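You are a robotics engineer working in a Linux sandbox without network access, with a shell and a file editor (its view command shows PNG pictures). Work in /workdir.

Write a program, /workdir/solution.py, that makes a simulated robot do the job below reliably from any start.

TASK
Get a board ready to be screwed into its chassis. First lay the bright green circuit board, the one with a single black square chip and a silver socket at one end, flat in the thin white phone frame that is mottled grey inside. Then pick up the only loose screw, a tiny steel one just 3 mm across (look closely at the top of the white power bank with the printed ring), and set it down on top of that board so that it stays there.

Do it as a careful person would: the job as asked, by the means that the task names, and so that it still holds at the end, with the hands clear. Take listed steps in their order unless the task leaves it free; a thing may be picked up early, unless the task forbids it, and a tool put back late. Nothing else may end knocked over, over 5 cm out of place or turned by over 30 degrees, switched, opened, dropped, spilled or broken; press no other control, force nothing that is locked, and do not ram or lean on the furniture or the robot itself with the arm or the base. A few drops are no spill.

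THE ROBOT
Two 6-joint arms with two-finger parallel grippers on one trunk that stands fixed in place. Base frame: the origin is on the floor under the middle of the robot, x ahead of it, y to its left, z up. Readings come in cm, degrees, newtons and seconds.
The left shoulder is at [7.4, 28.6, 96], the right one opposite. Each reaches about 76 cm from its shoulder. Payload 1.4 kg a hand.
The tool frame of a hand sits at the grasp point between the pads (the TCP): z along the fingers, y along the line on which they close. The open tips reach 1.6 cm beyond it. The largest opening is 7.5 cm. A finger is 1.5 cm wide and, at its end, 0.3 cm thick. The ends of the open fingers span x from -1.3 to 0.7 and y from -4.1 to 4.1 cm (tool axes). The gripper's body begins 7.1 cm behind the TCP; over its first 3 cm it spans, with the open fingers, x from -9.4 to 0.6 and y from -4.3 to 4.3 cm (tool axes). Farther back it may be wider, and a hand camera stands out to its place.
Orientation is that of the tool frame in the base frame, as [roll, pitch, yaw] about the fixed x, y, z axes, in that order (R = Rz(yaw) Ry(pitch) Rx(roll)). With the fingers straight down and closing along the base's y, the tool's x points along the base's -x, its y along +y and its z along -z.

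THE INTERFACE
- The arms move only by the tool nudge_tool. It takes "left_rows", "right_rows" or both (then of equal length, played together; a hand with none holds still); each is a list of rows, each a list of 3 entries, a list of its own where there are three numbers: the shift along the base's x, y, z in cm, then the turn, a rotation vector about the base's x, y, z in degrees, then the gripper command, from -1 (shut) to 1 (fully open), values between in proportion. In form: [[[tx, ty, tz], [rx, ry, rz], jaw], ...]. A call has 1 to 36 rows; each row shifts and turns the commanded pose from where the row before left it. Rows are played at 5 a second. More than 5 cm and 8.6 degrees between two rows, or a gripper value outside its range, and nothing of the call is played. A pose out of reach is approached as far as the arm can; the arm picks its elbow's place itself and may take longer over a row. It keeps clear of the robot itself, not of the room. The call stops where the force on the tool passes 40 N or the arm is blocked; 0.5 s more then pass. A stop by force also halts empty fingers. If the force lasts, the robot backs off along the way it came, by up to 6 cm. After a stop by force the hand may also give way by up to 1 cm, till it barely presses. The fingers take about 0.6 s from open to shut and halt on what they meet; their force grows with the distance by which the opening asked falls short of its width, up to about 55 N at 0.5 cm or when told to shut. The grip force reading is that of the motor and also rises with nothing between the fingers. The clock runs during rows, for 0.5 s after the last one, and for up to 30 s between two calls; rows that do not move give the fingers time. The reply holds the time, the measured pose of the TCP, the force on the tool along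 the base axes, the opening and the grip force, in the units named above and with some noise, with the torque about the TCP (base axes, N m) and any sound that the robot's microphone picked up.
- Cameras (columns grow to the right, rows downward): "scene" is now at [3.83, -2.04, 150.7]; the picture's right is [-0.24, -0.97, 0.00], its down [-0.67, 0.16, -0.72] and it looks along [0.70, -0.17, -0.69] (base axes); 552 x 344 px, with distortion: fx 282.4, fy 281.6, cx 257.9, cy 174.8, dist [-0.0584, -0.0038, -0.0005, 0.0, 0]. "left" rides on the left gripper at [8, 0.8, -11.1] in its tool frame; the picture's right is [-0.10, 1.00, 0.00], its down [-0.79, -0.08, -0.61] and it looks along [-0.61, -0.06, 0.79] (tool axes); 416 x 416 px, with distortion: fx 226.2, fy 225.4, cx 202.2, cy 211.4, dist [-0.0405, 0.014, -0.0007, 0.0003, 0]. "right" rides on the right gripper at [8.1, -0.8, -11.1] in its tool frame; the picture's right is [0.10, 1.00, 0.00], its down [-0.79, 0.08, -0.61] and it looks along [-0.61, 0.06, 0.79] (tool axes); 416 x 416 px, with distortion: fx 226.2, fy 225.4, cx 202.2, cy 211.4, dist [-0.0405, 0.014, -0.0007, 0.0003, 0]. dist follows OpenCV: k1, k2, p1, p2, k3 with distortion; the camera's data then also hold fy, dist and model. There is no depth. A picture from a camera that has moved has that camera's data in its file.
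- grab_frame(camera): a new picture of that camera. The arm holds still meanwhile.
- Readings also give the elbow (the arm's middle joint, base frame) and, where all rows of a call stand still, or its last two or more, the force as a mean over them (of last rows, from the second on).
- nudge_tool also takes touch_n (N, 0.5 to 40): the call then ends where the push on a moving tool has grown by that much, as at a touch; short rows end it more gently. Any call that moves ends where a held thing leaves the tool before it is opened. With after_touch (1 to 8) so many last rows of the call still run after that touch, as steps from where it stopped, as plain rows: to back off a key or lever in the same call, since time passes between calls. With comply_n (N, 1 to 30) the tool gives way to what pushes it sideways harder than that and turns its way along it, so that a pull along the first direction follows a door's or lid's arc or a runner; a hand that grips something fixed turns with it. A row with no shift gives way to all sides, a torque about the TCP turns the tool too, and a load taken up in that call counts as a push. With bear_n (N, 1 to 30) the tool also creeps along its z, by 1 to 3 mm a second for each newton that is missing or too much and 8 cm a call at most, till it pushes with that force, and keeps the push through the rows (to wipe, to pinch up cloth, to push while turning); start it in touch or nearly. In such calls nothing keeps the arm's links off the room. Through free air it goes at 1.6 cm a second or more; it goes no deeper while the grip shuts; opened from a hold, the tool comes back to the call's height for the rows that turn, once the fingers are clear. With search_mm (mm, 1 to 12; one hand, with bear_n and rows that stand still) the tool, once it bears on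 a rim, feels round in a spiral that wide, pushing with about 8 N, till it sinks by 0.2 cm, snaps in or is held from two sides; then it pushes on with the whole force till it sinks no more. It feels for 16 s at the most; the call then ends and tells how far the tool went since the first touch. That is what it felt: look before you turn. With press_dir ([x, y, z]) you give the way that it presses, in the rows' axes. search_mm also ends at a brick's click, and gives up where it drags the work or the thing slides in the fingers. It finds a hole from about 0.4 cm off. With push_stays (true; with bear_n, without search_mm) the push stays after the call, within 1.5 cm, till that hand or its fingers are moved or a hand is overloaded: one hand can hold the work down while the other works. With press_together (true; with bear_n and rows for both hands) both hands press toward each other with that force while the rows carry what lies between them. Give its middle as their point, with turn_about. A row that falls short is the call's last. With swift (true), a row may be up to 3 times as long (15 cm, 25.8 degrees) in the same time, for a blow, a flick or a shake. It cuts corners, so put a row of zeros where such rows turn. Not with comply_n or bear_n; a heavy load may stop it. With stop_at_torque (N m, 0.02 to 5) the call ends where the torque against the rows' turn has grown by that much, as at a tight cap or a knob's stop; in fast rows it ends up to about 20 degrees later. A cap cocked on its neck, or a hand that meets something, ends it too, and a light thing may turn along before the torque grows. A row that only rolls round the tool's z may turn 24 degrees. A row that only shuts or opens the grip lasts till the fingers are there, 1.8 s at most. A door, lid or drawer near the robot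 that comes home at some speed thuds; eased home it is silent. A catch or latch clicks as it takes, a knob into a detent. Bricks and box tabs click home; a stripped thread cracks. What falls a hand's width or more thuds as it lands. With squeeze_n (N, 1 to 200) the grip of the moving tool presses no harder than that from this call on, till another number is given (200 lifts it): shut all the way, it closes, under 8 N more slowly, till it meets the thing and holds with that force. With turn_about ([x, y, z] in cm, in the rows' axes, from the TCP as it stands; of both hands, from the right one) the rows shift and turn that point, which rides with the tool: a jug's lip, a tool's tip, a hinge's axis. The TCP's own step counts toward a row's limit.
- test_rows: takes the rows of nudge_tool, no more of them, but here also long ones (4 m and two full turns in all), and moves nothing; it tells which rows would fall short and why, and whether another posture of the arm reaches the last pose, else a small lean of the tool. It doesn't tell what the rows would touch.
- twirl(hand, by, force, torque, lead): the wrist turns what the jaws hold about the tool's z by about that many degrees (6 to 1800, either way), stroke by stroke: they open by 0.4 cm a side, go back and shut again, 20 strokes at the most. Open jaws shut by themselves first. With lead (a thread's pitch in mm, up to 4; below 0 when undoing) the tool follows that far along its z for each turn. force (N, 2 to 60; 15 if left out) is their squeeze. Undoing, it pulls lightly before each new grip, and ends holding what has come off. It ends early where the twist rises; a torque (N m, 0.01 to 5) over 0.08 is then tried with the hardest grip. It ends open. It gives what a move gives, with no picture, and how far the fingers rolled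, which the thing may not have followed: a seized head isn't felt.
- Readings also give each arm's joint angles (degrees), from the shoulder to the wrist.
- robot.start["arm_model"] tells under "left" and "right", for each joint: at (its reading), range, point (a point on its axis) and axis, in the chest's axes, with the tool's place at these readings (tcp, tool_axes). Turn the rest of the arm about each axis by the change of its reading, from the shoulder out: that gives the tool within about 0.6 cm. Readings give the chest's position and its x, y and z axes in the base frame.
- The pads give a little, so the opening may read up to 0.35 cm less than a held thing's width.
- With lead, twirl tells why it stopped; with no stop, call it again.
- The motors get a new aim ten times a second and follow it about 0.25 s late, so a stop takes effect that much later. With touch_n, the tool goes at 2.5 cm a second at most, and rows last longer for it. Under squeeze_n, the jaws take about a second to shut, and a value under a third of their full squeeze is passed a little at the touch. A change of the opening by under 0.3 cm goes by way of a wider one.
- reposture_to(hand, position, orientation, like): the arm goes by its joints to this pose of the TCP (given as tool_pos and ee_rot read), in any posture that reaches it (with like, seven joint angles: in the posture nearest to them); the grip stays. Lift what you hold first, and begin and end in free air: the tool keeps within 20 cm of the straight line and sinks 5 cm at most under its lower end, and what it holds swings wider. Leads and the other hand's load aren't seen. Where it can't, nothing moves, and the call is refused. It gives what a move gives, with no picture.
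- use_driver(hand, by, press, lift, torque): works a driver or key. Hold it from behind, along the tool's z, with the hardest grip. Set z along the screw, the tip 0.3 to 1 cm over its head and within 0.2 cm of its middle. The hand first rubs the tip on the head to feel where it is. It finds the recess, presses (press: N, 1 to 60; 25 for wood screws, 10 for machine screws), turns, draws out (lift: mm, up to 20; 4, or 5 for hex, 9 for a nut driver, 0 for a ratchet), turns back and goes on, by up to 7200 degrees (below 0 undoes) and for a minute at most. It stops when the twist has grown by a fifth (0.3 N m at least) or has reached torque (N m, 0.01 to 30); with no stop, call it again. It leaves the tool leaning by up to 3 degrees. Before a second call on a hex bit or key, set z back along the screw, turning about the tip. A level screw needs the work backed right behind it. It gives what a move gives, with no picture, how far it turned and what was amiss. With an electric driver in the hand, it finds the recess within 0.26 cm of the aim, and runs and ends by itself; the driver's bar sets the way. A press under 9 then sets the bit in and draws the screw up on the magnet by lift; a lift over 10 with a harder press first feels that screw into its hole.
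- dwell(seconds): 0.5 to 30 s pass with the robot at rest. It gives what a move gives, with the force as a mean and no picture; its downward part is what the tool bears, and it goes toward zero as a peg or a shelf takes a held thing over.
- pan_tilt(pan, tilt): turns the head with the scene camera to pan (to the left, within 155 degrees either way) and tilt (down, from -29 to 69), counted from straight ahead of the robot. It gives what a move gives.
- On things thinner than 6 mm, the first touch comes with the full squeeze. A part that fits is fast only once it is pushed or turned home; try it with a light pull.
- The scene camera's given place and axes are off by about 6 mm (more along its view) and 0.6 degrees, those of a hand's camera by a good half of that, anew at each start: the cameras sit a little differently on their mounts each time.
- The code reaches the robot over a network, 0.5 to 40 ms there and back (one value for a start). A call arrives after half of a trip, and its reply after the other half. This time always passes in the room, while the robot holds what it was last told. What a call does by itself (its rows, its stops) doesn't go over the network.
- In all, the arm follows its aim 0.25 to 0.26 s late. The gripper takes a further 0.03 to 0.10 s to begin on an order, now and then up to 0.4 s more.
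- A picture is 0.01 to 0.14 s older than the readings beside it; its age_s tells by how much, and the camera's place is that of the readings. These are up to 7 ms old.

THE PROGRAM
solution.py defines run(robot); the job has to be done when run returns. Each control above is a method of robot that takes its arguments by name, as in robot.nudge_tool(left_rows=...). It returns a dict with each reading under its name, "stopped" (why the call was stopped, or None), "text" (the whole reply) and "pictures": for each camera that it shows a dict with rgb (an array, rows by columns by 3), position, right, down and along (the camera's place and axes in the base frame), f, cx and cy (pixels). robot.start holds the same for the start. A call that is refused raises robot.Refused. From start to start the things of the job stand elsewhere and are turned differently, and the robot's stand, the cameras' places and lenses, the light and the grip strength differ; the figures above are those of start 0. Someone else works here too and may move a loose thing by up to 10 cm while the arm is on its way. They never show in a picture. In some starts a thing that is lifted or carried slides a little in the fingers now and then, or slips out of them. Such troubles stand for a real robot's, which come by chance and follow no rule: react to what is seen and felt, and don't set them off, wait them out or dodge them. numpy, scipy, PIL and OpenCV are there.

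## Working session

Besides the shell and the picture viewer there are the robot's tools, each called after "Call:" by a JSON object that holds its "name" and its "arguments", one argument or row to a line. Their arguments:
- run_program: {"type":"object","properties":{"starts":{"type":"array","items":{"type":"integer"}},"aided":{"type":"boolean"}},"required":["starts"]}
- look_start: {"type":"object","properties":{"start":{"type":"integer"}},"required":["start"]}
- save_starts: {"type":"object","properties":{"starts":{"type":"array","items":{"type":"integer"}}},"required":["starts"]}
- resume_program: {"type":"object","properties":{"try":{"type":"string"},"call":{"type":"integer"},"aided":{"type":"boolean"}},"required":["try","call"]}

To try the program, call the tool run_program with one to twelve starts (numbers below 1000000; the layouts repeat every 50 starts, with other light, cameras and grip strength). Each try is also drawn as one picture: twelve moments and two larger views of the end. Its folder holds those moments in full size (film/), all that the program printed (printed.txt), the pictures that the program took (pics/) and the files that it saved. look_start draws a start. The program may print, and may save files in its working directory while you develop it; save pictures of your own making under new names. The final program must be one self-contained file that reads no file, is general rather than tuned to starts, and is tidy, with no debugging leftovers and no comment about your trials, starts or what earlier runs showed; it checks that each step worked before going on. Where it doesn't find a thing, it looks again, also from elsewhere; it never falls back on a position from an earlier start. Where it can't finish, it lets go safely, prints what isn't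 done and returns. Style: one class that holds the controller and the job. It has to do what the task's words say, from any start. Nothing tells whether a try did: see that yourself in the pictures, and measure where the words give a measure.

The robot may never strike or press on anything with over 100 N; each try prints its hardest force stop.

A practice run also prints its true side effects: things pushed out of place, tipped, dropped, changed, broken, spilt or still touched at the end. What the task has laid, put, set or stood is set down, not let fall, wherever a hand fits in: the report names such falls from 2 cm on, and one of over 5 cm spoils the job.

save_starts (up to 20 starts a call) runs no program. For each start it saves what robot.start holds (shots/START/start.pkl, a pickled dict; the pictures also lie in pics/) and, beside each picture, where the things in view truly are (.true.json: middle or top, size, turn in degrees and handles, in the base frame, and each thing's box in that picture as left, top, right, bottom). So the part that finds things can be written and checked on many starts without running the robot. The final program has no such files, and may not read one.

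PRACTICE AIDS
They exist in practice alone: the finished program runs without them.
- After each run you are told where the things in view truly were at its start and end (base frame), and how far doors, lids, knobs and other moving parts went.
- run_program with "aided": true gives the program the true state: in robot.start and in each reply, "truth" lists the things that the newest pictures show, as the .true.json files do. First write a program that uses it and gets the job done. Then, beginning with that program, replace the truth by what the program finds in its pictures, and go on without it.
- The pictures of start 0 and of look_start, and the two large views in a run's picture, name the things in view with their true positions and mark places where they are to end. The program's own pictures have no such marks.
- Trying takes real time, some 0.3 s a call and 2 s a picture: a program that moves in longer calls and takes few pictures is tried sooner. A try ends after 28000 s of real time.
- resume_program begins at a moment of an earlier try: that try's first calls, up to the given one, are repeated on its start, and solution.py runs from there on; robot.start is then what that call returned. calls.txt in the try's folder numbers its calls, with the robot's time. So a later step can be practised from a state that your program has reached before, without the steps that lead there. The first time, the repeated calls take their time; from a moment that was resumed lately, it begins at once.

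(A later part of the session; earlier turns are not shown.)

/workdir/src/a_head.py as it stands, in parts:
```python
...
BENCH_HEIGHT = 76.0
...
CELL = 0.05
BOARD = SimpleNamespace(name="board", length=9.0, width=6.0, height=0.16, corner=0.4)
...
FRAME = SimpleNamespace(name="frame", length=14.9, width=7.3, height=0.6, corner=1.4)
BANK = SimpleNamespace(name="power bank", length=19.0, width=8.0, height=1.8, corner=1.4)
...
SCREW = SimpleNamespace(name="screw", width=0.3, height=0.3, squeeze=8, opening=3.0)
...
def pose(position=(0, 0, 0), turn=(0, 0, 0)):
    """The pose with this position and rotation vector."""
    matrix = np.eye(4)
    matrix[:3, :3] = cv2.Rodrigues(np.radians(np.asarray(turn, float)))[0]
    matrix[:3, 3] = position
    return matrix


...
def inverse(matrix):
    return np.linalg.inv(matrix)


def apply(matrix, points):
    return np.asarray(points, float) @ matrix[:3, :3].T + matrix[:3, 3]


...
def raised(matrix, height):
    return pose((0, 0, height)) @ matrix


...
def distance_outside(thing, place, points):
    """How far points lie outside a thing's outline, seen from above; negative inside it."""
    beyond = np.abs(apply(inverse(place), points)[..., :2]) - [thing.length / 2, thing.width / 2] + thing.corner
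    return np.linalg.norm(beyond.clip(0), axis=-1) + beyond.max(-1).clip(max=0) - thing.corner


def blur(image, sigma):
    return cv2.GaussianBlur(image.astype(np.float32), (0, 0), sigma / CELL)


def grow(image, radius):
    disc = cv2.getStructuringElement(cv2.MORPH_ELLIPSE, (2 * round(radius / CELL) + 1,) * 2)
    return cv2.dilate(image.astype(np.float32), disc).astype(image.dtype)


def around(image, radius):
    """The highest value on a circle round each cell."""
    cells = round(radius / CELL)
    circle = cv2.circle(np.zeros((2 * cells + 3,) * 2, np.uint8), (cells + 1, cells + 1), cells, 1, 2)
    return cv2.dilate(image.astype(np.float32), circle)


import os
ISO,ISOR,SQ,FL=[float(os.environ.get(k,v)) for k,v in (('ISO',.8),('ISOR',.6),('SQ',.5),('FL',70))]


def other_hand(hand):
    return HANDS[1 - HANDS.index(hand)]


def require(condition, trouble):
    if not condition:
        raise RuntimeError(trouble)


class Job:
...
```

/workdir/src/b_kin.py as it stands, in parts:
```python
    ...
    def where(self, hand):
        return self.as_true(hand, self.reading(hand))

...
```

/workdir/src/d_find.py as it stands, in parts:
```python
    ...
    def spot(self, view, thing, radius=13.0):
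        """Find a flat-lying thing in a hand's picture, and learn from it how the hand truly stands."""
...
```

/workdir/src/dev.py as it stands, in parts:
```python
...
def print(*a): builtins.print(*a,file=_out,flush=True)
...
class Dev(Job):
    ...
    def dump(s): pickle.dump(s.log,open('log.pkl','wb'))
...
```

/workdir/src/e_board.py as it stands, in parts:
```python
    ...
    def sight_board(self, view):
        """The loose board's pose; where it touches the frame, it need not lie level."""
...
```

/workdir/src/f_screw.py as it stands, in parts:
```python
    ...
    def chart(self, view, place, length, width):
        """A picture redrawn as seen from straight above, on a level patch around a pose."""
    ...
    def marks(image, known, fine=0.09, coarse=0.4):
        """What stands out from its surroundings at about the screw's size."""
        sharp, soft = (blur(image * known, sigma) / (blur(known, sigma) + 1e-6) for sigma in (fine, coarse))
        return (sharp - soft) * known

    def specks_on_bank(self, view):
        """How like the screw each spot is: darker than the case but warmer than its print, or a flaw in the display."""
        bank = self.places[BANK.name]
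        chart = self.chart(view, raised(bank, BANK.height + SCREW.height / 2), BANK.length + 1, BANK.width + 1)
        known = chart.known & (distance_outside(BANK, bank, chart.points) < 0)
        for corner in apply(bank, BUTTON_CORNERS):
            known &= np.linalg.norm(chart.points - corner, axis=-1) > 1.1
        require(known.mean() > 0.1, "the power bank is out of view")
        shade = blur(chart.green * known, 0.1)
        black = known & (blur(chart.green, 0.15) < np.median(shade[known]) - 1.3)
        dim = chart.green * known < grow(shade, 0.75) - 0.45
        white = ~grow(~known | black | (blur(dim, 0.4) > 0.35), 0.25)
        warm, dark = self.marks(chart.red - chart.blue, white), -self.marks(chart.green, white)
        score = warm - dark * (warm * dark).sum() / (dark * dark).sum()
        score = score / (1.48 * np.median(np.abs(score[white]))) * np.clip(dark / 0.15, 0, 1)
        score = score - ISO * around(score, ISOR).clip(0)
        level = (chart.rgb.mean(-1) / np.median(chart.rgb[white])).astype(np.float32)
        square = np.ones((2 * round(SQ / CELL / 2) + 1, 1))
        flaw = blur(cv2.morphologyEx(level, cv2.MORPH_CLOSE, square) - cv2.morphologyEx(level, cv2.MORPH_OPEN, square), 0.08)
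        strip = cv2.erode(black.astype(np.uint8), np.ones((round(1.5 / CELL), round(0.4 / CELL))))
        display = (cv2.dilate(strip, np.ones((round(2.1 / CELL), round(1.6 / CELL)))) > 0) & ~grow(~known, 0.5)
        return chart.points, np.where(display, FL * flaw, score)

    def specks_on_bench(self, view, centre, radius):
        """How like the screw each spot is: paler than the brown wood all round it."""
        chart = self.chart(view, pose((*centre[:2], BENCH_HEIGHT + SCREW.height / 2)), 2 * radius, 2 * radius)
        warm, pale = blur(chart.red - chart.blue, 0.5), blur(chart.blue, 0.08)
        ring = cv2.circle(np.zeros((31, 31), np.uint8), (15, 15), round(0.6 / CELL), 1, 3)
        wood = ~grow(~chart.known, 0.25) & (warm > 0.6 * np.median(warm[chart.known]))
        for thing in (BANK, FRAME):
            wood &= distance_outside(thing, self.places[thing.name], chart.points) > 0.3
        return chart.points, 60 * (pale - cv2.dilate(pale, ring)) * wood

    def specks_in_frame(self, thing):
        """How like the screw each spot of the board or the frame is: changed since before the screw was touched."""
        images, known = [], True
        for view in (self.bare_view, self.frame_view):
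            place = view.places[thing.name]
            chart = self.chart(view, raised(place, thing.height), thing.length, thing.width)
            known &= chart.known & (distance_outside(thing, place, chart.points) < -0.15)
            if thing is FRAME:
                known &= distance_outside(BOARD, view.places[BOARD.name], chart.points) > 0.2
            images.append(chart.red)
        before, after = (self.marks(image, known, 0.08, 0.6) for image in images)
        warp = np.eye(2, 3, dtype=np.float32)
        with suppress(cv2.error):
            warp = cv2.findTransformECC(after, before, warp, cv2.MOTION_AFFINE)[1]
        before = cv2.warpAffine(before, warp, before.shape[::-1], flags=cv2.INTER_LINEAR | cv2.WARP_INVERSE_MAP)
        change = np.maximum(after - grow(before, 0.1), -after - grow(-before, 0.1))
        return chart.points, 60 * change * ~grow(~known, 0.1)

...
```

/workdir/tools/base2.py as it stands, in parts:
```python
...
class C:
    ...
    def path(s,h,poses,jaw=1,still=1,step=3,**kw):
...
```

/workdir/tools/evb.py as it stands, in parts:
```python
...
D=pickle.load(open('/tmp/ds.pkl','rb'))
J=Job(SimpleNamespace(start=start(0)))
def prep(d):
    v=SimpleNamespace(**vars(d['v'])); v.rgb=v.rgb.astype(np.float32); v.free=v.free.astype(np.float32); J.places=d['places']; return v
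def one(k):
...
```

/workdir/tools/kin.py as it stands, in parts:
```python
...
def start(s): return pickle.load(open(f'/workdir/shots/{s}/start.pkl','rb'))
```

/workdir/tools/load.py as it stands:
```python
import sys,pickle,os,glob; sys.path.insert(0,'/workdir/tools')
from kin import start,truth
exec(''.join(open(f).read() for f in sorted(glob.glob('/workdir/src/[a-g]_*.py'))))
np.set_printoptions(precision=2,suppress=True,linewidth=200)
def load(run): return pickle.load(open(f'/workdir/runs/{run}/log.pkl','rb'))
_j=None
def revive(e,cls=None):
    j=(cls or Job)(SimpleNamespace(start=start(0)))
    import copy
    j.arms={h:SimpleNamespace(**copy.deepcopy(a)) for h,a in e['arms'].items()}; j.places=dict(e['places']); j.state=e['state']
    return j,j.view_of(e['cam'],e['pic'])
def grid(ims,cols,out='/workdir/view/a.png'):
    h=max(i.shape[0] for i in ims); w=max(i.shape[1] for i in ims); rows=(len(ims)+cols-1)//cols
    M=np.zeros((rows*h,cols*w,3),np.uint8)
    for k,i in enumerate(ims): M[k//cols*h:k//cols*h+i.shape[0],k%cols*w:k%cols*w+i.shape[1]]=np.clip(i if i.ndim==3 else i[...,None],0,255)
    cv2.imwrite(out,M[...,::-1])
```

```bash
cd /workdir && python3 - <<'E'
p='src/f_screw.py'; s=open(p).read()
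a=s.index('        level = (chart.rgb.mean'); b=s.index('        strip = cv2.erode')
s=s[:a]+'''        level = np.where(grow(~known, 0.3), 1, chart.rgb.mean(-1) / np.median(chart.rgb[white]))
        flaw = np.abs(blur(level - median_filter(level, (round(SQ / CELL), 1)), 0.08))
'''+s[b:]
open(p,'w').write(s)
E
for sq in .85 1.1; do ISO=.6 ISOR=.75 SQ=$sq python3 tools/evb.py | head -1; done;  ISO=.6 ISOR=.75 SQ=.85 python3 tools/evb.py | tail -14; cat > /tmp/q3.py <<'E'
import sys; sys.path.insert(0,'/workdir/tools')
from evb import *
for k,d in enumerate(D):
    if d['screw'] is not None and d['screw'][2]>77.3:
        b=d['places']['power bank']; l=apply(inverse(b),d['screw'])
        if abs(l[0])>6.9 and d['run'] in('030_start21','025_start21','025_start2','029_start16'): print(d['run'],d['i'],d['ok'],one(k))
E
ISO=.6 ISOR=.75 SQ=.85 python3 /tmp/q3.py
```

```text
350 true pct [-0.12  4.45  5.42  7.56 10.71 17.73] ghost pct [ 5.13  6.31  7.61  8.49 10.   15.82]
350 true pct [-0.12  4.45  5.42  7.56 10.71 17.81] ghost pct [ 7.27 10.92 13.47 14.18 14.67 19.38]
G 1101 030_start31 44 15.8 [ 1.35 -0.7 ] true 10.6 [2.89 0.65]
G 1122 030_start31 65 12.2 [ 1.7  -0.85] true 14.6 [3.09 0.55]
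G 1104 030_start31 47 11.4 [ 1.35 -0.7 ] true 8.9 [2.77 0.8 ]
G 1109 030_start31 52 10.4 [2.3  0.85] true 9.0 [3.08 0.71]
G 1131 030_start31 74 10.3 [2.35 1.15] true 4.1 [3.17 0.91]
G 1096 030_start31 39 10.2 [ 1.7 -0.9] true 10.6 [2.99 0.45]
G 742 029_start22 29 10.0 [-8.7 -0.9] true 13.5 [6.3 0.3]
G 277 027_start84 22 10.0 [ 0.85 -2.  ] true 21.7 [ 1.8 -0.5]
G 285 027_start84 30 9.9 [-2.15 -2.75] true 22.7 [ 1.11 -0.48]
G 995 030_start21 11 9.9 [-9.   0.4] true 0.0 [-7.4 -0.9]
G 1073 030_start31 16 9.8 [ 2.2 -0. ] true -0.1 [2.9  0.05]
G 267 027_start84 12 9.4 [-0.4 -1. ] true 12.1 [ 3.1 -1.4]
G 1063 030_start31 6 9.1 [1.8  1.45] true 8.9 [1.9 0. ]
G 724 029_start22 11 8.7 [ 4.9  -2.25] true 23.8 [7.3 0. ]
025_start21 2 True (36, np.float32(23.733334), np.float32(4.906675), array([-9.  ,  0.25]), array([-7.5,  1.4]), np.True_)
030_start21 4 True (988, np.float32(0.33277667), np.float32(4.1671963), array([ 1.65, -1.15]), array([-7.4, -0.9]), np.True_)
030_start21 5 True (989, np.float32(18.17741), np.float32(6.9103637), array([-2.25, -2.75]), array([-7.4, -0.9]), np.True_)
030_start21 6 True (990, np.float32(22.658716), np.float32(6.7004504), array([-9. ,  0.1]), array([-7.4, -0.9]), np.True_)
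030_start21 7 True (991, np.float32(17.094112), np.float32(7.517549), array([-2.3, -2.5]), array([-7.4, -0.9]), np.True_)
030_start21 8 False (992, np.float32(0.018803308), np.float32(21.821693), array([-7.  , -0.05]), array([-7.4, -0.9]), np.True_)
030_start21 9 True (993, np.float32(15.757591), np.float32(4.273264), array([-8.8 , -0.85]), array([-7.4, -0.9]), np.True_)
030_start21 10 False (994, np.float32(0.0), np.float32(4.4244504), array([ 1.8 , -0.15]), array([-7.4, -0.9]), np.False_)
030_start21 11 True (995, np.float32(0.0), np.float32(9.861829), array([-9. ,  0.4]), array([-7.4, -0.9]), np.False_)
030_start21 12 True (996, np.float32(10.818305), np.float32(4.8315134), array([-8.75, -0.7 ]), array([-7.4, -0.9]), np.True_)
030_start21 13 True (997, np.float32(11.819155), np.float32(5.296502), array([-7.8,  3.5]), array([-7.4, -0.9]), np.True_)
030_start21 14 True (998, np.float32(19.315386), np.float32(3.386926), array([-7.45,  0.4 ]), array([-7.4, -0.9]), np.True_)
030_start21 15 False (999, np.float32(1.8379829), np.float32(16.563421), array([-7.9, -0.4]), array([-7.4, -0.9]), np.True_)
030_start21 16 True (1000, np.float32(15.140324), np.float32(3.1729846), array([-2.25,  3.15]), array([-7.4, -0.9]), np.True_)
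030_start21 17 False (1001, np.float32(-0.0), np.float32(3.3861785), array([ 9. , -0.7]), array([-7.4, -0.9]), np.False_)
030_start21 18 False (1002, np.float32(0.08900788), np.float32(0.04852413), array([-5.1, -2.4]), array([-7.4, -0.9]), np.True_)
030_start21 19 True (1003, np.float32(13.451703), np.float32(2.473315), array([ 3.55, -1.6 ]), array([-7.4, -0.9]), np.True_)
```

```bash
cd /workdir && python3 - <<'E'
p='src/f_screw.py'; s=open(p).read()
s=s.replace('score = score - ISO * around(score, ISOR).clip(0)','score = score - 0.6 * around(score, 0.75).clip(0)').replace('round(SQ / CELL)','round(0.85 / CELL)').replace('FL * flaw','70 * flaw')
open(p,'w').write(s)
p='src/a_head.py'; s=open(p).read()
a=s.index('import os\n'); b=s.index('def other_hand'); s=s[:a]+s[b:]
open(p,'w').write(s)
E
cat > /tmp/q3.py <<'E'
import sys; sys.path.insert(0,'/workdir/tools')
from evb import *
for k,d in enumerate(D):
    v=d['v']; lean=np.degrees(np.arccos(-v.hand[2,2]))
    if d['screw'] is not None and d['screw'][2]>77.3 and d['op']>7 and v.name=='left' and v.pivot[2]<83.3 and lean>25 and d['ok']:
        r=one(k); print(d['run'][1:3]+'_'+d['run'][9:],'%.0f/%.0f'%(r[1],r[2]),'' if r[2]<7 else r[3],'' if r[1]>12 else (r[4],d['tilt']),end=' | ')
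E
python3 /tmp/q3.py
```

```text
25_0 13/5   | 25_1 17/3   | 25_1 16/3   | 25_2 18/6   | 25_2 29/3   | 25_2 32/3   | 25_2 33/4   | 25_21 24/5   | 25_34 9/2  (array([ 1.9, -0. ]), 0) | 25_34 14/4   | 25_34 16/3   | 25_34 15/3   | 25_9 29/7 [-9.    0.15]  | 25_9 22/6   | 25_9 30/6   | 25_9 27/7   | 28_1 11/3  (array([1.9, 0. ]), 0) | 28_10 15/7 [-9.    0.15]  | 28_13 18/4   | 28_14 18/6   | 28_24 13/6   | 28_4 17/7   | 28_6 15/6   | 28_9 29/6   | 29_1 18/3   | 29_1 16/3   | 29_11 21/6   | 29_11 21/6   | 29_16 22/6   | 29_16 22/6   | 29_20 13/6   | 29_20 15/6   | 29_21 29/6   | 29_21 28/6   | 29_22 22/4   | 29_22 24/5   | 29_25 18/4   | 29_25 20/4   | 29_31 16/8 [-9.   0.2]  | 29_31 16/8 [-9.    0.15]  | 29_35 20/6   | 29_35 19/6   | 29_6 15/7 [-9.    0.15]  | 29_6 11/7  (array([1.9, 0. ]), 0) | 30_1 19/3   | 30_20 18/6   | 30_21 26/6   | 30_21 23/7   | 30_22 25/5   | 30_31 15/3   | 30_35 17/6   | 
```

```bash
cd /workdir && python3 - <<'E'
p='src/f_screw.py'; s=open(p).read()
s=s.replace('& ~grow(~known, 0.5)\n','& ~grow(~known, 0.65)\n')
a=s.index('    def specks_on_bench'); b=s.index('    def specks_in_frame')
s=s[:a]+'''    def specks_on_bench(self, view, centre, radius):
        """How like the screw each spot is: paler than the plain brown wood all round it."""
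        chart = self.chart(view, pose((*centre[:2], BENCH_HEIGHT + SCREW.height / 2)), 2 * radius, 2 * radius)
        clear = ~grow(~chart.known, 0.25)
        for thing in (BANK, FRAME):
            clear &= distance_outside(thing, self.places[thing.name], chart.points) > 0.3
        require(clear.mean() > 0.1, "the bench is out of view")
        warm, pale = blur(chart.red - chart.blue, 0.15), blur(chart.blue, 0.08)
        foreign = (np.abs(warm / np.median(warm[clear]) - 1) > 0.5) & clear
        plain = (around(foreign, 0.75) == 0) & (blur(foreign, 1.0) < 0.1)
        return chart.points, 60 * (pale - around(pale, 0.6)) * clear * plain

'''+s[b:]
open(p,'w').write(s)
E
cat > tools/evw.py <<'E'
import sys; sys.path.insert(0,'/workdir/tools')
from evb import *
def two(k):
    d=D[k]; v=prep(d); c=apply(v.camera,(0,-.45,1))-v.camera[:3,3]; c=v.camera[:3,3]+c*(76-v.camera[2,3])/c[2]
    t=d['last'] and d['last']['centre']; s=d['screw'] if d['screw'] is not None else t
    on=s is not None and s[2]<76.5
    try: P,S=J.specks_on_bench(v,c,7.5)
    except RuntimeError: return None
    dist=np.linalg.norm((P-s)[...,:2],axis=-1) if on else S*0+99
    r=.5 if d['screw'] is not None and d['ok'] else 2.5
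    G=S*(dist>r+.3); g=np.unravel_index(G.argmax(),G.shape)
    return k,S[dist<r].max() if (dist<.3).any() else None,G.max(),P[g][:2],P[g][:2]-d['places']['power bank'][:2,3]
if __name__=='__main__':
    K=[k for k,d in enumerate(D) if not d['ok'] or d['v'].pivot[2]>81 or (d['screw'] is not None and d['screw'][2]<77)]
    with Pool() as p: R=[r for r in p.map(two,K) if r]
    print(len(R),'ghost pct',np.percentile([r[2] for r in R],[50,75,90,95,98,100]))
    for r in R:
        if r[1] is not None: print('T',r[0],D[r[0]]['run'][1:],D[r[0]]['i'],'%.1f'%r[1],'op',D[r[0]]['op'],D[r[0]]['screw'] is not None,'h%.1f'%(D[r[0]]['v'].pivot[2]-76),end=' | ')
    print()
    for r in sorted(R,key=lambda r:-r[2])[:16]: print('G',r[0],D[r[0]]['run'],D[r[0]]['i'],'%.1f'%r[2],r[3],r[4])
E
time python3 tools/evw.py
```

```text
656 ghost pct [ 2.33  2.92  3.8   4.42  6.04 30.12]
T 23 25_start1 20 11.9 op 1.65 True h3.7 | T 24 25_start1 21 20.7 op 1.65 True h2.6 | T 25 25_start1 22 45.8 op 7.5 True h3.5 | T 26 25_start1 23 37.6 op 7.5 True h6.6 | T 27 25_start1 24 34.5 op 7.5 True h3.3 | T 28 25_start1 25 25.0 op 7.5 True h2.3 | T 394 28_start10 20 -1.6 op 3.07 True h0.9 | T 396 28_start10 22 16.7 op 0.0 True h3.4 | T 580 28_start24 29 25.8 op 7.46 False h8.3 | T 604 28_start4 19 19.0 op 3.0 True h4.7 | T 608 28_start4 24 1.2 op 7.46 False h8.6 | T 634 28_start6 19 -0.0 op 2.98 True h0.7 | T 1170 30_start35 26 2.4 op 2.95 False h8.7 | 
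G 632 028_start6 17 30.1 [49.45 -0.52] [  1.11 -16.13]
G 603 028_start4 18 28.4 [54.3   0.67] [  1.01 -14.16]
G 392 028_start10 18 24.9 [55.36  1.59] [  2.63 -14.52]
G 22 025_start1 19 24.9 [40.79  3.74] [ -2.6  -15.91]
G 21 025_start1 18 24.6 [40.99  3.73] [ -2.39 -15.92]
G 19 025_start1 16 23.8 [40.58  3.9 ] [ -2.8  -15.75]
G 20 025_start1 17 22.8 [40.79  3.85] [ -2.59 -15.8 ]
G 643 028_start9 5 11.0 [34.19 -8.79] [-13.21 -28.89]
G 394 028_start10 20 8.4 [55.66  1.96] [  2.94 -14.74]
G 634 028_start6 19 8.0 [49.44 -0.59] [  2.03 -15.68]
G 362 028_start1 7 7.7 [ 28.22 -16.41] [-14.98 -36.86]
G 486 028_start10 126 6.5 [ 73.16 -19.67] [ 19.46 -35.92]
G 359 028_start1 4 6.2 [49.99 -9.8 ] [  6.79 -30.25]
G 1056 030_start22 53 6.1 [23.53 12.33] [-20.88  -6.36]
G 411 028_start10 38 5.4 [ 68.97 -19.12] [ 15.27 -35.37]
G 504 028_start10 148 5.3 [ 75.54 -20.63] [ 21.84 -36.88]
real	0m11.554s
user	0m21.102s
sys	0m0.811s
```

```bash
cd /workdir && cat > tools/shw.py <<'E'
import sys; sys.path.insert(0,'/workdir/tools')
sys.argv,ks=sys.argv[:1],sys.argv[1]
from evw import *
ims=[]
for k in map(int,ks.split(',')):
    d=D[k]; v=prep(d); r=two(k); c=r[3] if r[2]>5 else d['last']['centre']
    P,S=J.specks_on_bench(v,c,3); ch=J.chart(v,pose((*c[:2],76.15)),6,6)
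    im=255*(ch.rgb/np.percentile(ch.rgb,99)).clip(0,1)
    im=cv2.resize(np.vstack([im,np.repeat(S[...,None]*14,3,-1).clip(0,255)]).astype(np.float32),None,fx=1.8,fy=1.8,interpolation=cv2.INTER_CUBIC); cv2.putText(im,'%d %.0f'%(k,S.max()),(3,14),0,.5,(255,255,0),1); ims.append(im)
grid(ims,7)
E
python3 tools/shw.py 394,634,643,362,1170,604,23; grep -n 'look#2[2-7]' runs/030_start35/out.txt | cut -c1-150
```

```text
152:  look#22 left t=204 board[33.9, -26.2, 76.3]/-77.0/0
154:  look#23 left t=207 board[33.9, -26.2, 76.3]/-77.0/0 screw[49.1, 6.9, 76.1]/-23.0/0
155:  look#24 left t=209 board[33.9, -26.2, 76.3]/-77.0/0
157:  look#25 left t=211 board[33.9, -26.2, 76.3]/-77.0/0
159:  look#26 left t=214 board[33.9, -26.2, 76.3]/-77.0/0
162:  look#27 left t=217 board[33.9, -26.2, 76.3]/-77.0/0
```

View /workdir/view/a.png

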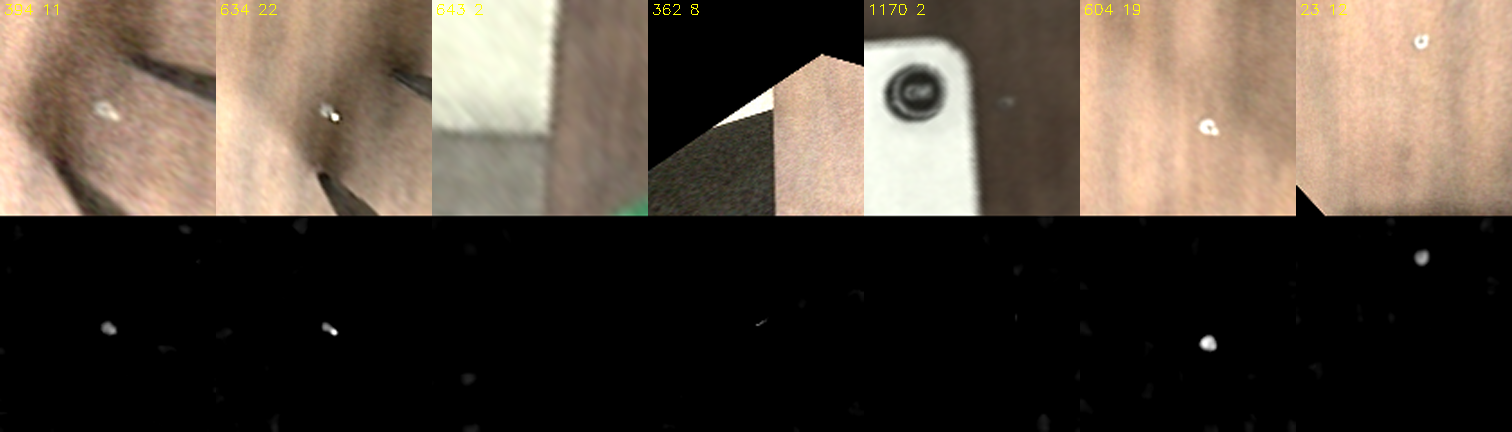

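```bash
cd /workdir && grep -h 'TEXT' runs/02[2-9]*/out.txt runs/030*/out.txt | sed -E 's/[-0-9.]+/N/g' | sort | uniq -c | sort -rn | cut -c1-360 | head -24; grep -n -B6 -A6 'fell short' runs/028_start24/out.txt | head -40 | cut -c1-330
```

```text
    318     TEXT ['stops so far: N, the hardest at N N']
      6     TEXT ['stopped in row N (left hand): the held thing left the tool; the commanded pose is now the measured one']
      4     TEXT ['stopped in row N (right hand): the held thing left the tool; the commanded pose is now the measured one']
      3     TEXT ['stops so far: N, the hardest at N N', 'stopped in row N (left hand): the force on the tool passed its limit at N N (the readings are from after the stop); the commanded pose is now the measured one']
      3     TEXT ['heard: thud, thud']
      1     TEXT ['right hand out of reach, approached as far as the arm can: row N (row N: the arm would meet the other arm; short by N cm and N degrees)']
      1     TEXT ['heard: thud']
      1     TEXT ["left hand out of reach, approached as far as the arm can: row N (row N: the arm can't take that pose from this posture; short by N cm and N degrees)"]
      1     TEXT ["left hand out of reach, approached as far as the arm can: row N (row N: the arm can't take that pose from this posture; short by N cm and N degrees)", 'stops so far: N, the hardest at N N']
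116-  look#32 left t=245 board[61.3, -11.7, 76.9]/115.0/0
117-    specks wood 29.0@[63.3 -1.4] 13.6@[63.2  0.7] 9.5@[63.4  3.5]
118-FOUND [63.33 -1.42 76.  ] None
119-PLAN right board ((2, 0, 0.16), 30) 1.8s
120-    jaw 3.0 r true [ 27.28 -42.13  92.94] lag [ 0.28 -0.13 -0.06] [-0.3 -0.3 -0.2] F [2.56, -1.03, 0.55] op 2.98 0.1  251.2
121-    TEXT ['right hand out of reach, approached as far as the arm can: row 25 (row 25: the arm would meet the other arm; short by 0.4 cm and 0.0 degrees)']
122:Starting afresh: the right hand fell short of its goal.
123-    jaw 7.5 r true [ 27.15 -45.18  93.78] lag [ 0.15 -3.18  0.77] [-1.6  1.7 -0.8] F [1.91, -0.29, 0.22] op 7.5 0.2  271.9
124-  look#33 scene t=273 board[61.3, -11.7, 76.9]/115.0/0
125-survey {'power bank': (array([48.1,  9.6, 76. ]), 90), 'frame': (array([ 61.7, -11.8,  76. ]), 114), 'board': (array([ 61.85, -12.35,  76.  ]), 113)}
126:Starting afresh: the right hand fell short of its goal.
127-  look#34 scene t=285 board[61.3, -11.7, 76.9]/115.0/0
128-survey {'power bank': (array([48.1,  9.6, 76. ]), 90), 'frame': (array([ 61.7, -11.8,  76. ]), 114), 'board': (array([ 61.85, -12.35,  76.  ]), 114)}
129:Starting afresh: the right hand fell short of its goal.
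130-  look#35 scene t=296 board[61.3, -11.7, 76.9]/115.0/0
131-survey {'power bank': (array([48.1,  9.6, 76. ]), 90), 'frame': (array([ 61.7, -11.8,  76. ]), 114), 'board': (array([ 61.85, -12.35,  76.  ]), 113)}
132-  look#36 right t=303 board[61.3, -11.7, 76.9]/115.0/0
133-    spot frame [ 61.67 -11.52  76.  ] 118.2 err [ 0.39 -2.46  0.    0.29] q [15.4 59.2 41.8 57.1 90.7 -1.8]
134-    seated True [-0.16  0.41  0.6 ] 0.6876654872114492
135-  look#37 right t=306 board[61.3, -11.7, 76.9]/115.0/0
136-    specks wood 30.1@[62.5 -0.9] 8.7@[65.4 -8.9] 3.6@[61.8  3.9]
137-FOUND [62.53 -0.87 76.  ] None
138-PLAN right board ((2, 0, 0.16), 30) 1.4s
139-    jaw 3.0 r true [60.44 -5.99 84.63] lag [ 0.   -3.13  1.17] [-1.8  0.8 -1.8] F [-4.23, -2.0, -0.03] op 2.99 0.0  311.4
140:Starting afresh: the right hand fell short of its goal.
141-    jaw 7.5 r true [ 27.1  -45.21  93.73] lag [ 0.1  -3.21  0.73] [-1.5  1.6 -0.5] F [2.32, -0.41, 0.44] op 7.5 0.0  322.9
142-  look#38 scene t=324 board[61.3, -11.7, 76.9]/115.0/0
143-survey {'power bank': (array([48.1,  9.6, 76. ]), 90), 'frame': (array([ 61.7, -11.8,  76. ]), 114), 'board': (array([ 61.85, -12.35,  76.  ]), 113)}
144:Starting afresh: the right hand fell short of its goal.
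145-  look#39 scene t=336 board[61.3, -11.7, 76.9]/115.0/0
146-survey {'power bank': (array([48.1,  9.6, 76. ]), 90), 'frame': (array([ 61.7, -11.8,  76. ]), 114), 'board': (array([ 61.85, -12.35,  76.  ]), 113)}
147:Starting afresh: the right hand fell short of its goal.
148-  look#40 scene t=347 board[61.3, -11.7, 76.9]/115.0/0
149-survey {'power bank': (array([48.1,  9.6, 76. ]), 90), 'frame': (array([ 61.7, -11.8,  76. ]), 114), 'board': (array([ 61.85, -12.35,  76.  ]), 114)}
150:Starting afresh: the right hand fell short of its goal.
151-  look#41 scene t=360 board[61.3, -11.7, 76.9]/115.0/0
152-survey {'power bank': (array([48.1,  9.6, 76. ]), 90), 'frame': (array([ 61.7, -11.8,  76. ]), 114), 'board': (array([ 61.85, -12.35,  76.  ]), 113)}
153:Starting afresh: the right hand fell short of its goal.
154-  look#42 scene t=371 board[61.3, -11.7, 76.9]/115.0/0
155-survey {'power bank': (array([48.1,  9.6, 76. ]), 90), 'frame': (array([ 61.7, -11.8,  76. ]), 114), 'board': (array([ 61.85, -12.35,  76.  ]), 113)}
```

```bash
cd /workdir && grep -l "can't take that pose" runs/0*/out.txt; for f in $(grep -l "can't take that pose" runs/02*/out.txt runs/03*/out.txt); do grep -B3 -A7 "can't take that pose" $f | cut -c1-220; echo; done; grep -n -i 'reposture' runs/*/calls.txt | head -3
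```

```text
runs/022_start9/out.txt
runs/030_start20/out.txt
    down l true [46.36 -4.12 76.45] lag [ 0.5  -0.17  0.62] [-0.3 -0.5  0.1] F [-6.9, 3.2, 1.0] op 5.91 12.5  781.9
    landed miss [ 0.76 -0.29  0.  ] [-0.7  0.1  0.1] l true [46.36 -4.12 76.45] lag [ 0.5  -0.17  0.62] [-0.3 -0.5  0.1] F [-6.9, 3.2, 1.0] op 5.91 12.5  781.9
    jaw 7.4 l true [46.43 -4.13 76.66] lag [ 0.57 -0.18  0.83] [-0.4 -0.6  0.3] F [-4.2, 2.12, 0.27] op 7.41 0.0  784.1
    TEXT ["left hand out of reach, approached as far as the arm can: row 4 (row 4: the arm can't take that pose from this posture; short by 0.8 cm and 1.0 degrees)"]
    jaw 7.5 l true [26.85 40.03 91.66] lag [-0.15  0.03 -1.34] [-1.5  0.3  0.6] F [1.29, 0.36, 0.72] op 7.41 0.0  793.4

    TEXT ['stops so far: 1, the hardest at 40 N']
    TEXT ['stops so far: 1, the hardest at 40 N']
    jaw 0.2 l true [46.93 20.12 78.24] lag [ 0.94 -0.13  1.19] [-0.5 -2.7 -0.1] F [-3.1, 0.85, 5.39] op 0.29 6.6  701.7
    TEXT ["left hand out of reach, approached as far as the arm can: row 1 (row 1: the arm can't take that pose from this posture; short by 0.0 cm and 3.0 degrees)", 'stops so far: 1, the hardest at 40 N']
    jaw 0.9 l true [47.12 20.06 78.42] lag [ 1.13 -0.19  1.37] [-0.7 -3.2 -0.1] F [-0.55, 0.45, 0.59] op 0.94 0.0  702.9
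    TEXT ['stops so far: 1, the hardest at 40 N']
    TEXT ['stops so far: 1, the hardest at 40 N']
    jaw 0.2 l true [47.13 20.08 78.28] lag [ 1.46 -0.25  1.93] [-1.3 -6.1 -0.2] F [-1.1, 0.31, 9.47] op 0.32 2.1  705.4
  look#72 left t=705 board[44.5, -17.5, 76.3]/77.0/0
    TEXT ['stops so far: 1, the hardest at 40 N']
    TEXT ['stops so far: 1, the hardest at 40 N']
```

```bash
cd /workdir && for f in $(grep -l "left the tool" runs/0[12]*/out.txt runs/03*/out.txt); do echo -n "$(dirname $f | cut -d/ -f2): "; awk '/ jaw /{j=$2" "$(NF-2)" "$(NF-1)" t="$NF} /TEXT.*left the tool/{printf "[%s] ", j}' $f; echo; done; cat > /tmp/q4.py <<'E'
import sys; sys.path.insert(0,'/workdir/tools')
from load import *
import re
out={}
for r in ('028_start1','028_start9','028_start6','028_start10','028_start4','028_start13','028_start14','028_start24'):
    L=load(r); o=open(f'runs/{r}/out.txt').read().splitlines(); k=None; I=[]
    for l in o:
        m=re.search(r'look#(\d+)',l)
        if m: k=int(m.group(1))
        if 'seated True' in l: I.append(k)
    V=[]
    for i in I[:5]:
        j,v=revive(L[i]); j.spot(v,FRAME); b=j.sight_board(v); eye=v.camera[:3,3]; ray=b[:3,3]-eye; b[:3,3]=eye+ray*(76.6-eye[2])/ray[2]; v.places=dict(j.places); V.append((i,v))
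    out[r]=V; print(r,I)
pickle.dump(out,open('/tmp/pairs.pkl','wb'))
E
python3 /tmp/q4.py
```

```text
015_start1: 
017_start1: 
017_start13: 
017_start24: 
019_start1: [0.0 5.88 32.5 t=73.1] [0.0 5.92 11.4 t=94.2] 
019_start24: [0.0 5.92 12.1 t=22.9] [0.0 5.87 32.1 t=176.6] 
021_start2: [0.0 1.33 14.6 t=55.5] [0.0 1.33 15.8 t=98.4] [0.0 1.33 15.5 t=141.1] [0.0 1.33 15.0 t=187.8] 
021_start34: [0.0 0.94 9.7 t=135.1] 
021_start8: [0.0 0.92 13.4 t=234.5] 
022_start13: [0.0 1.54 13.6 t=59.4] [0.0 1.34 12.9 t=107.7] 
022_start9: [7.5 7.43 0.0 t=360.3] 
026_start1: [0.0 0.28 6.9 t=132.1] 
027_start14: [0.9 0.99 0.1 t=233.1] 
028_start14: [0.0 1.31 13.8 t=58.1] 
028_start24: [0.0 1.33 15.5 t=64.1] 
029_start11: [0.2 0.26 2.4 t=65.0] 
030_start20: [0.9 0.9 0.0 t=175.0] [0.9 0.9 0.1 t=343.7] 
028_start1 [9, 19]
028_start9 [15, 24]
028_start6 [8, 23]
028_start10 [8, 24]
028_start4 [9, 23, 31]
028_start13 [12, 21]
028_start14 [22, 32]
028_start24 [10, 18, 36]
```

```bash
cd /workdir && cat > /tmp/q5.py <<'E'
import sys; sys.path.insert(0,'/workdir/tools')
from load import *
J=Job(SimpleNamespace(start=start(0))); O=pickle.load(open('/tmp/pairs.pkl','rb'))
def diff(a,b,fine,gr,k,flow,ch):
    images, known = [], True
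    for view in (a,b):
        place = view.places['board']
        chart = J.chart(view, raised(place, BOARD.height), BOARD.length, BOARD.width)
        known &= chart.known & (distance_outside(BOARD, place, chart.points) < -0.25)
        images.append(chart.red if ch=='r' else chart.red-chart.green if ch=='c' else chart.red-.5*chart.green)
    before, after = (J.marks(image, known, fine, 0.6) for image in images)
    warp = np.eye(2, 3, dtype=np.float32)
    with suppress(cv2.error):
        warp = cv2.findTransformECC(after, before, warp, cv2.MOTION_AFFINE)[1]
    before = cv2.warpAffine(before, warp, before.shape[::-1], flags=cv2.INTER_LINEAR | cv2.WARP_INVERSE_MAP)
    change = after - k*grow(before, gr).clip(0)
    if flow: change=np.maximum(change,-after-k*grow(-before,gr).clip(0))
    return chart.points, 60 * change * ~grow(~known, 0.1),after,before
T={'028_start1','028_start9','028_start6','028_start13','028_start14'}
for ch in 'rch':
 for fine,gr,k,neg in ((.08,.1,1,1),(.08,.1,1,0),(.1,.15,1,0),(.12,.15,1,0),(.12,.1,1.2,0),(.1,.1,1.3,0),(.15,.15,1,0)):
    t=[];g=[]
    for r,V in O.items():
        for i,v in V[1:]:
            P,S,_,_=diff(V[0][1],v,fine,gr,k,neg,ch)
            if r in T:
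                m=np.unravel_index(S.argmax(),S.shape); t.append(S.max()); S=S*(np.linalg.norm(P-P[m],axis=-1)>.8)
            g.append(S.max())
    print(ch,fine,gr,k,neg,np.round(t),np.round(g),'ratio %.1f'%(min(t)/max(g)))
E
python3 /tmp/q5.py
```

```text
r 0.08 0.1 1 1 [40. 30. 36. 39. 39.] [ 8. 18. 17.  9.  9. 14.  7.  8. 11. 13.] ratio 1.7
r 0.08 0.1 1 0 [40. 30. 36. 39. 39.] [ 8. 18. 17.  9.  9. 14.  7.  8. 11. 13.] ratio 1.7
r 0.1 0.15 1 0 [36. 28. 31. 35. 37.] [ 6. 12. 15.  8.  8. 12.  6.  7.  9. 10.] ratio 1.9
r 0.12 0.15 1 0 [31. 24. 26. 31. 33.] [ 6.  9. 12.  7.  7. 10.  6.  6.  7.  7.] ratio 1.9
r 0.12 0.1 1.2 0 [31. 25. 26. 32. 33.] [ 3.  9. 10.  5.  5.  9.  3.  3.  5.  5.] ratio 2.5
r 0.1 0.1 1.3 0 [36. 28. 31. 35. 36.] [ 4. 13. 11.  5.  5. 10.  3.  2.  6.  7.] ratio 2.2
r 0.15 0.15 1 0 [24. 17. 20. 25. 27.] [5. 8. 9. 6. 5. 8. 5. 5. 5. 5.] ratio 1.9
c 0.08 0.1 1 1 [13. 22. 21. 25. 20.] [3. 5. 6. 4. 5. 7. 3. 2. 6. 4.] ratio 1.9
c 0.08 0.1 1 0 [13. 22. 21. 25. 20.] [3. 5. 6. 3. 5. 7. 3. 2. 6. 4.] ratio 1.9
c 0.1 0.15 1 0 [12. 18. 19. 22. 18.] [3. 5. 6. 2. 4. 6. 2. 2. 5. 3.] ratio 2.1
c 0.12 0.15 1 0 [11. 16. 17. 20. 16.] [2. 4. 5. 2. 3. 5. 2. 2. 4. 2.] ratio 2.1
c 0.12 0.1 1.2 0 [11. 17. 17. 21. 16.] [2. 3. 4. 2. 2. 4. 2. 1. 4. 2.] ratio 2.5
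c 0.1 0.1 1.3 0 [12. 20. 19. 23. 18.] [2. 3. 4. 2. 2. 5. 2. 1. 4. 2.] ratio 2.5
c 0.15 0.15 1 0 [ 8. 12. 14. 17. 13.] [2. 4. 4. 2. 3. 4. 2. 1. 3. 2.] ratio 2.1
h 0.08 0.1 1 1 [27. 27. 28. 32. 30.] [ 6. 11. 12.  5.  7. 11.  4.  5.  8.  8.] ratio 2.2
h 0.08 0.1 1 0 [27. 27. 28. 32. 30.] [ 6. 11. 12.  5.  7. 11.  4.  5.  8.  8.] ratio 2.2
h 0.1 0.15 1 0 [24. 23. 25. 28. 29.] [ 5.  7. 10.  5.  6.  9.  4.  5.  7.  6.] ratio 2.3
h 0.12 0.15 1 0 [21. 20. 22. 25. 26.] [4. 7. 9. 4. 5. 8. 4. 4. 6. 5.] ratio 2.3
h 0.12 0.1 1.2 0 [21. 21. 22. 26. 26.] [3. 5. 7. 3. 4. 8. 2. 2. 5. 3.] ratio 2.7
h 0.1 0.1 1.3 0 [24. 25. 25. 29. 29.] [4. 7. 7. 3. 4. 9. 2. 1. 5. 3.] ratio 2.8
h 0.15 0.15 1 0 [16. 15. 17. 21. 20.] [4. 6. 7. 4. 4. 6. 4. 3. 4. 3.] ratio 2.2
```

```bash
cd /workdir && for f in runs/02[2348]*/out.txt; do grep -m1 'seated True' $f | sed -E 's/.*\[ *([-0-9.]+) +([-0-9.]+).*\] +(.*)/\1 \2 \3/' | awk '{y=$3; if(y>90)y-=180; if(y<-90)y+=180; printf "(%.1f %.2f %.0f) ", $1,$2,y}'; done; echo; grep -h 'seated False' runs/02[2348]*/out.txt | awk '{print}' | sed -E 's/ +/ /g' | awk -F'[][]' '{split($2,a," "); if (a[1]^2<16 && a[2]^2<9) printf "[%s] ", $2}' | cut -c1-600; python3 tools/res.py 024; python3 tools/res.py 023
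```

```text
(-0.6 -0.01 2) (0.1 0.13 1) (0.0 -0.30 -0) (0.1 0.06 0) (-0.0 0.18 -0) (-0.3 0.11 -0) (-0.4 0.03 -0) (0.2 -0.17 1) (-0.3 -0.08 0) (-0.1 0.12 -1) (0.7 -0.19 -2) (-0.2 0.41 1) (0.9 -0.08 0) (-0.0 0.25 -1) (0.3 0.04 1) 
[-0.64 -0.78 0.6 ] [-0.64 -0.78 0.6 ] [-0.35 -1.04 0.6 ] [-0.36 -1.04 0.6 ] [-0.36 -1.04 0.6 ] [-0.36 -1.04 0.6 ] [-0.37 -1.04 0.6 ] [-0.33 -1.05 0.6 ] [-0.37 -1.04 0.6 ] [-0.35 -1.03 0.6 ] [-0.38 -1.03 0.6 ] [-0.37 -1.02 0.6 ] [-0.34 -1.04 0.6 ] [-0.37 -1.04 0.6 ] [-0.34 -1.03 0.6 ] [-0.36 -1.04 0.6 ] [-0.38 -1.03 0.6 ] [-0.33 -1.05 0.6 ] [-0.34 -1.04 0.6 ] [-0.36 -1.02 0.6 ] [-0.35 -1.04 0.6 ] [2.6 2.35 0.6 ] 
024_start0 board -21.3 13.0 0.0 yaw -45 | screw -9.9 -33.3 1.6 tilt 0 at look 2/8 t=89
024_start1 board -9.2 -15.2 0.0 yaw 49 | screw -8.0 -20.2 1.6 tilt 0 at look 5/5 t=39
024_start2 board 1.7 18.8 0.0 yaw -36 | screw 34.2 -21.3 1.6 tilt 0 at look 7/8 t=78
024_start9 board -12.9 -10.5 0.0 yaw 80 | screw -25.2 -7.7 1.6 tilt 0 at look 6/16 t=165
024_start10 board 16.7 -23.0 0.0 yaw -82 | screw -4.8 -35.9 1.6 tilt 0 at look 2/5 t=41
024_start14 board 2.8 -13.0 0.0 yaw -71 | screw -14.5 -17.9 1.6 tilt 0 at look 15/16 t=63
024_start21 board 1.7 -11.6 0.0 yaw -33 | screw -20.8 -5.8 1.6 tilt 0 at look 13/13 t=73
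024_start34 board 18.4 14.9 0.0 yaw 39 | screw 32.3 27.0 1.6 tilt 0 at look 10/10 t=76
023_start0 board -21.3 13.0 0.0 yaw -45 | screw -9.9 -33.3 1.6 tilt 0 at look 8/8 t=48
023_start1 board -9.2 -15.2 0.0 yaw 49 | screw -12.0 -27.0 1.6 tilt 0 at look 8/9 t=49
023_start3 board -3.0 19.5 0.0 yaw -89 t=34
    Traceback (most recent call last): | RuntimeError: the left hand's camera doesn't find the power bank
023_start9 board -21.0 -12.8 0.0 yaw 81 | screw -20.8 -5.0 1.6 tilt 0 at look 8/9 t=50
023_start10 board 16.7 -23.0 0.0 yaw -82 | screw -4.8 -35.9 1.6 tilt 0 at look 9/10 t=54
023_start14 board 2.8 -13.0 0.0 yaw -71 | screw -14.5 -17.9 1.6 tilt 0 at look 8/9 t=50
023_start21 board 1.7 -11.6 0.0 yaw -33 | screw -20.8 -5.8 1.6 tilt 0 at look 10/10 t=52
023_start34 board 18.4 14.9 0.0 yaw 39 | screw 27.2 22.6 1.6 tilt 0 at look 9/9 t=50
```

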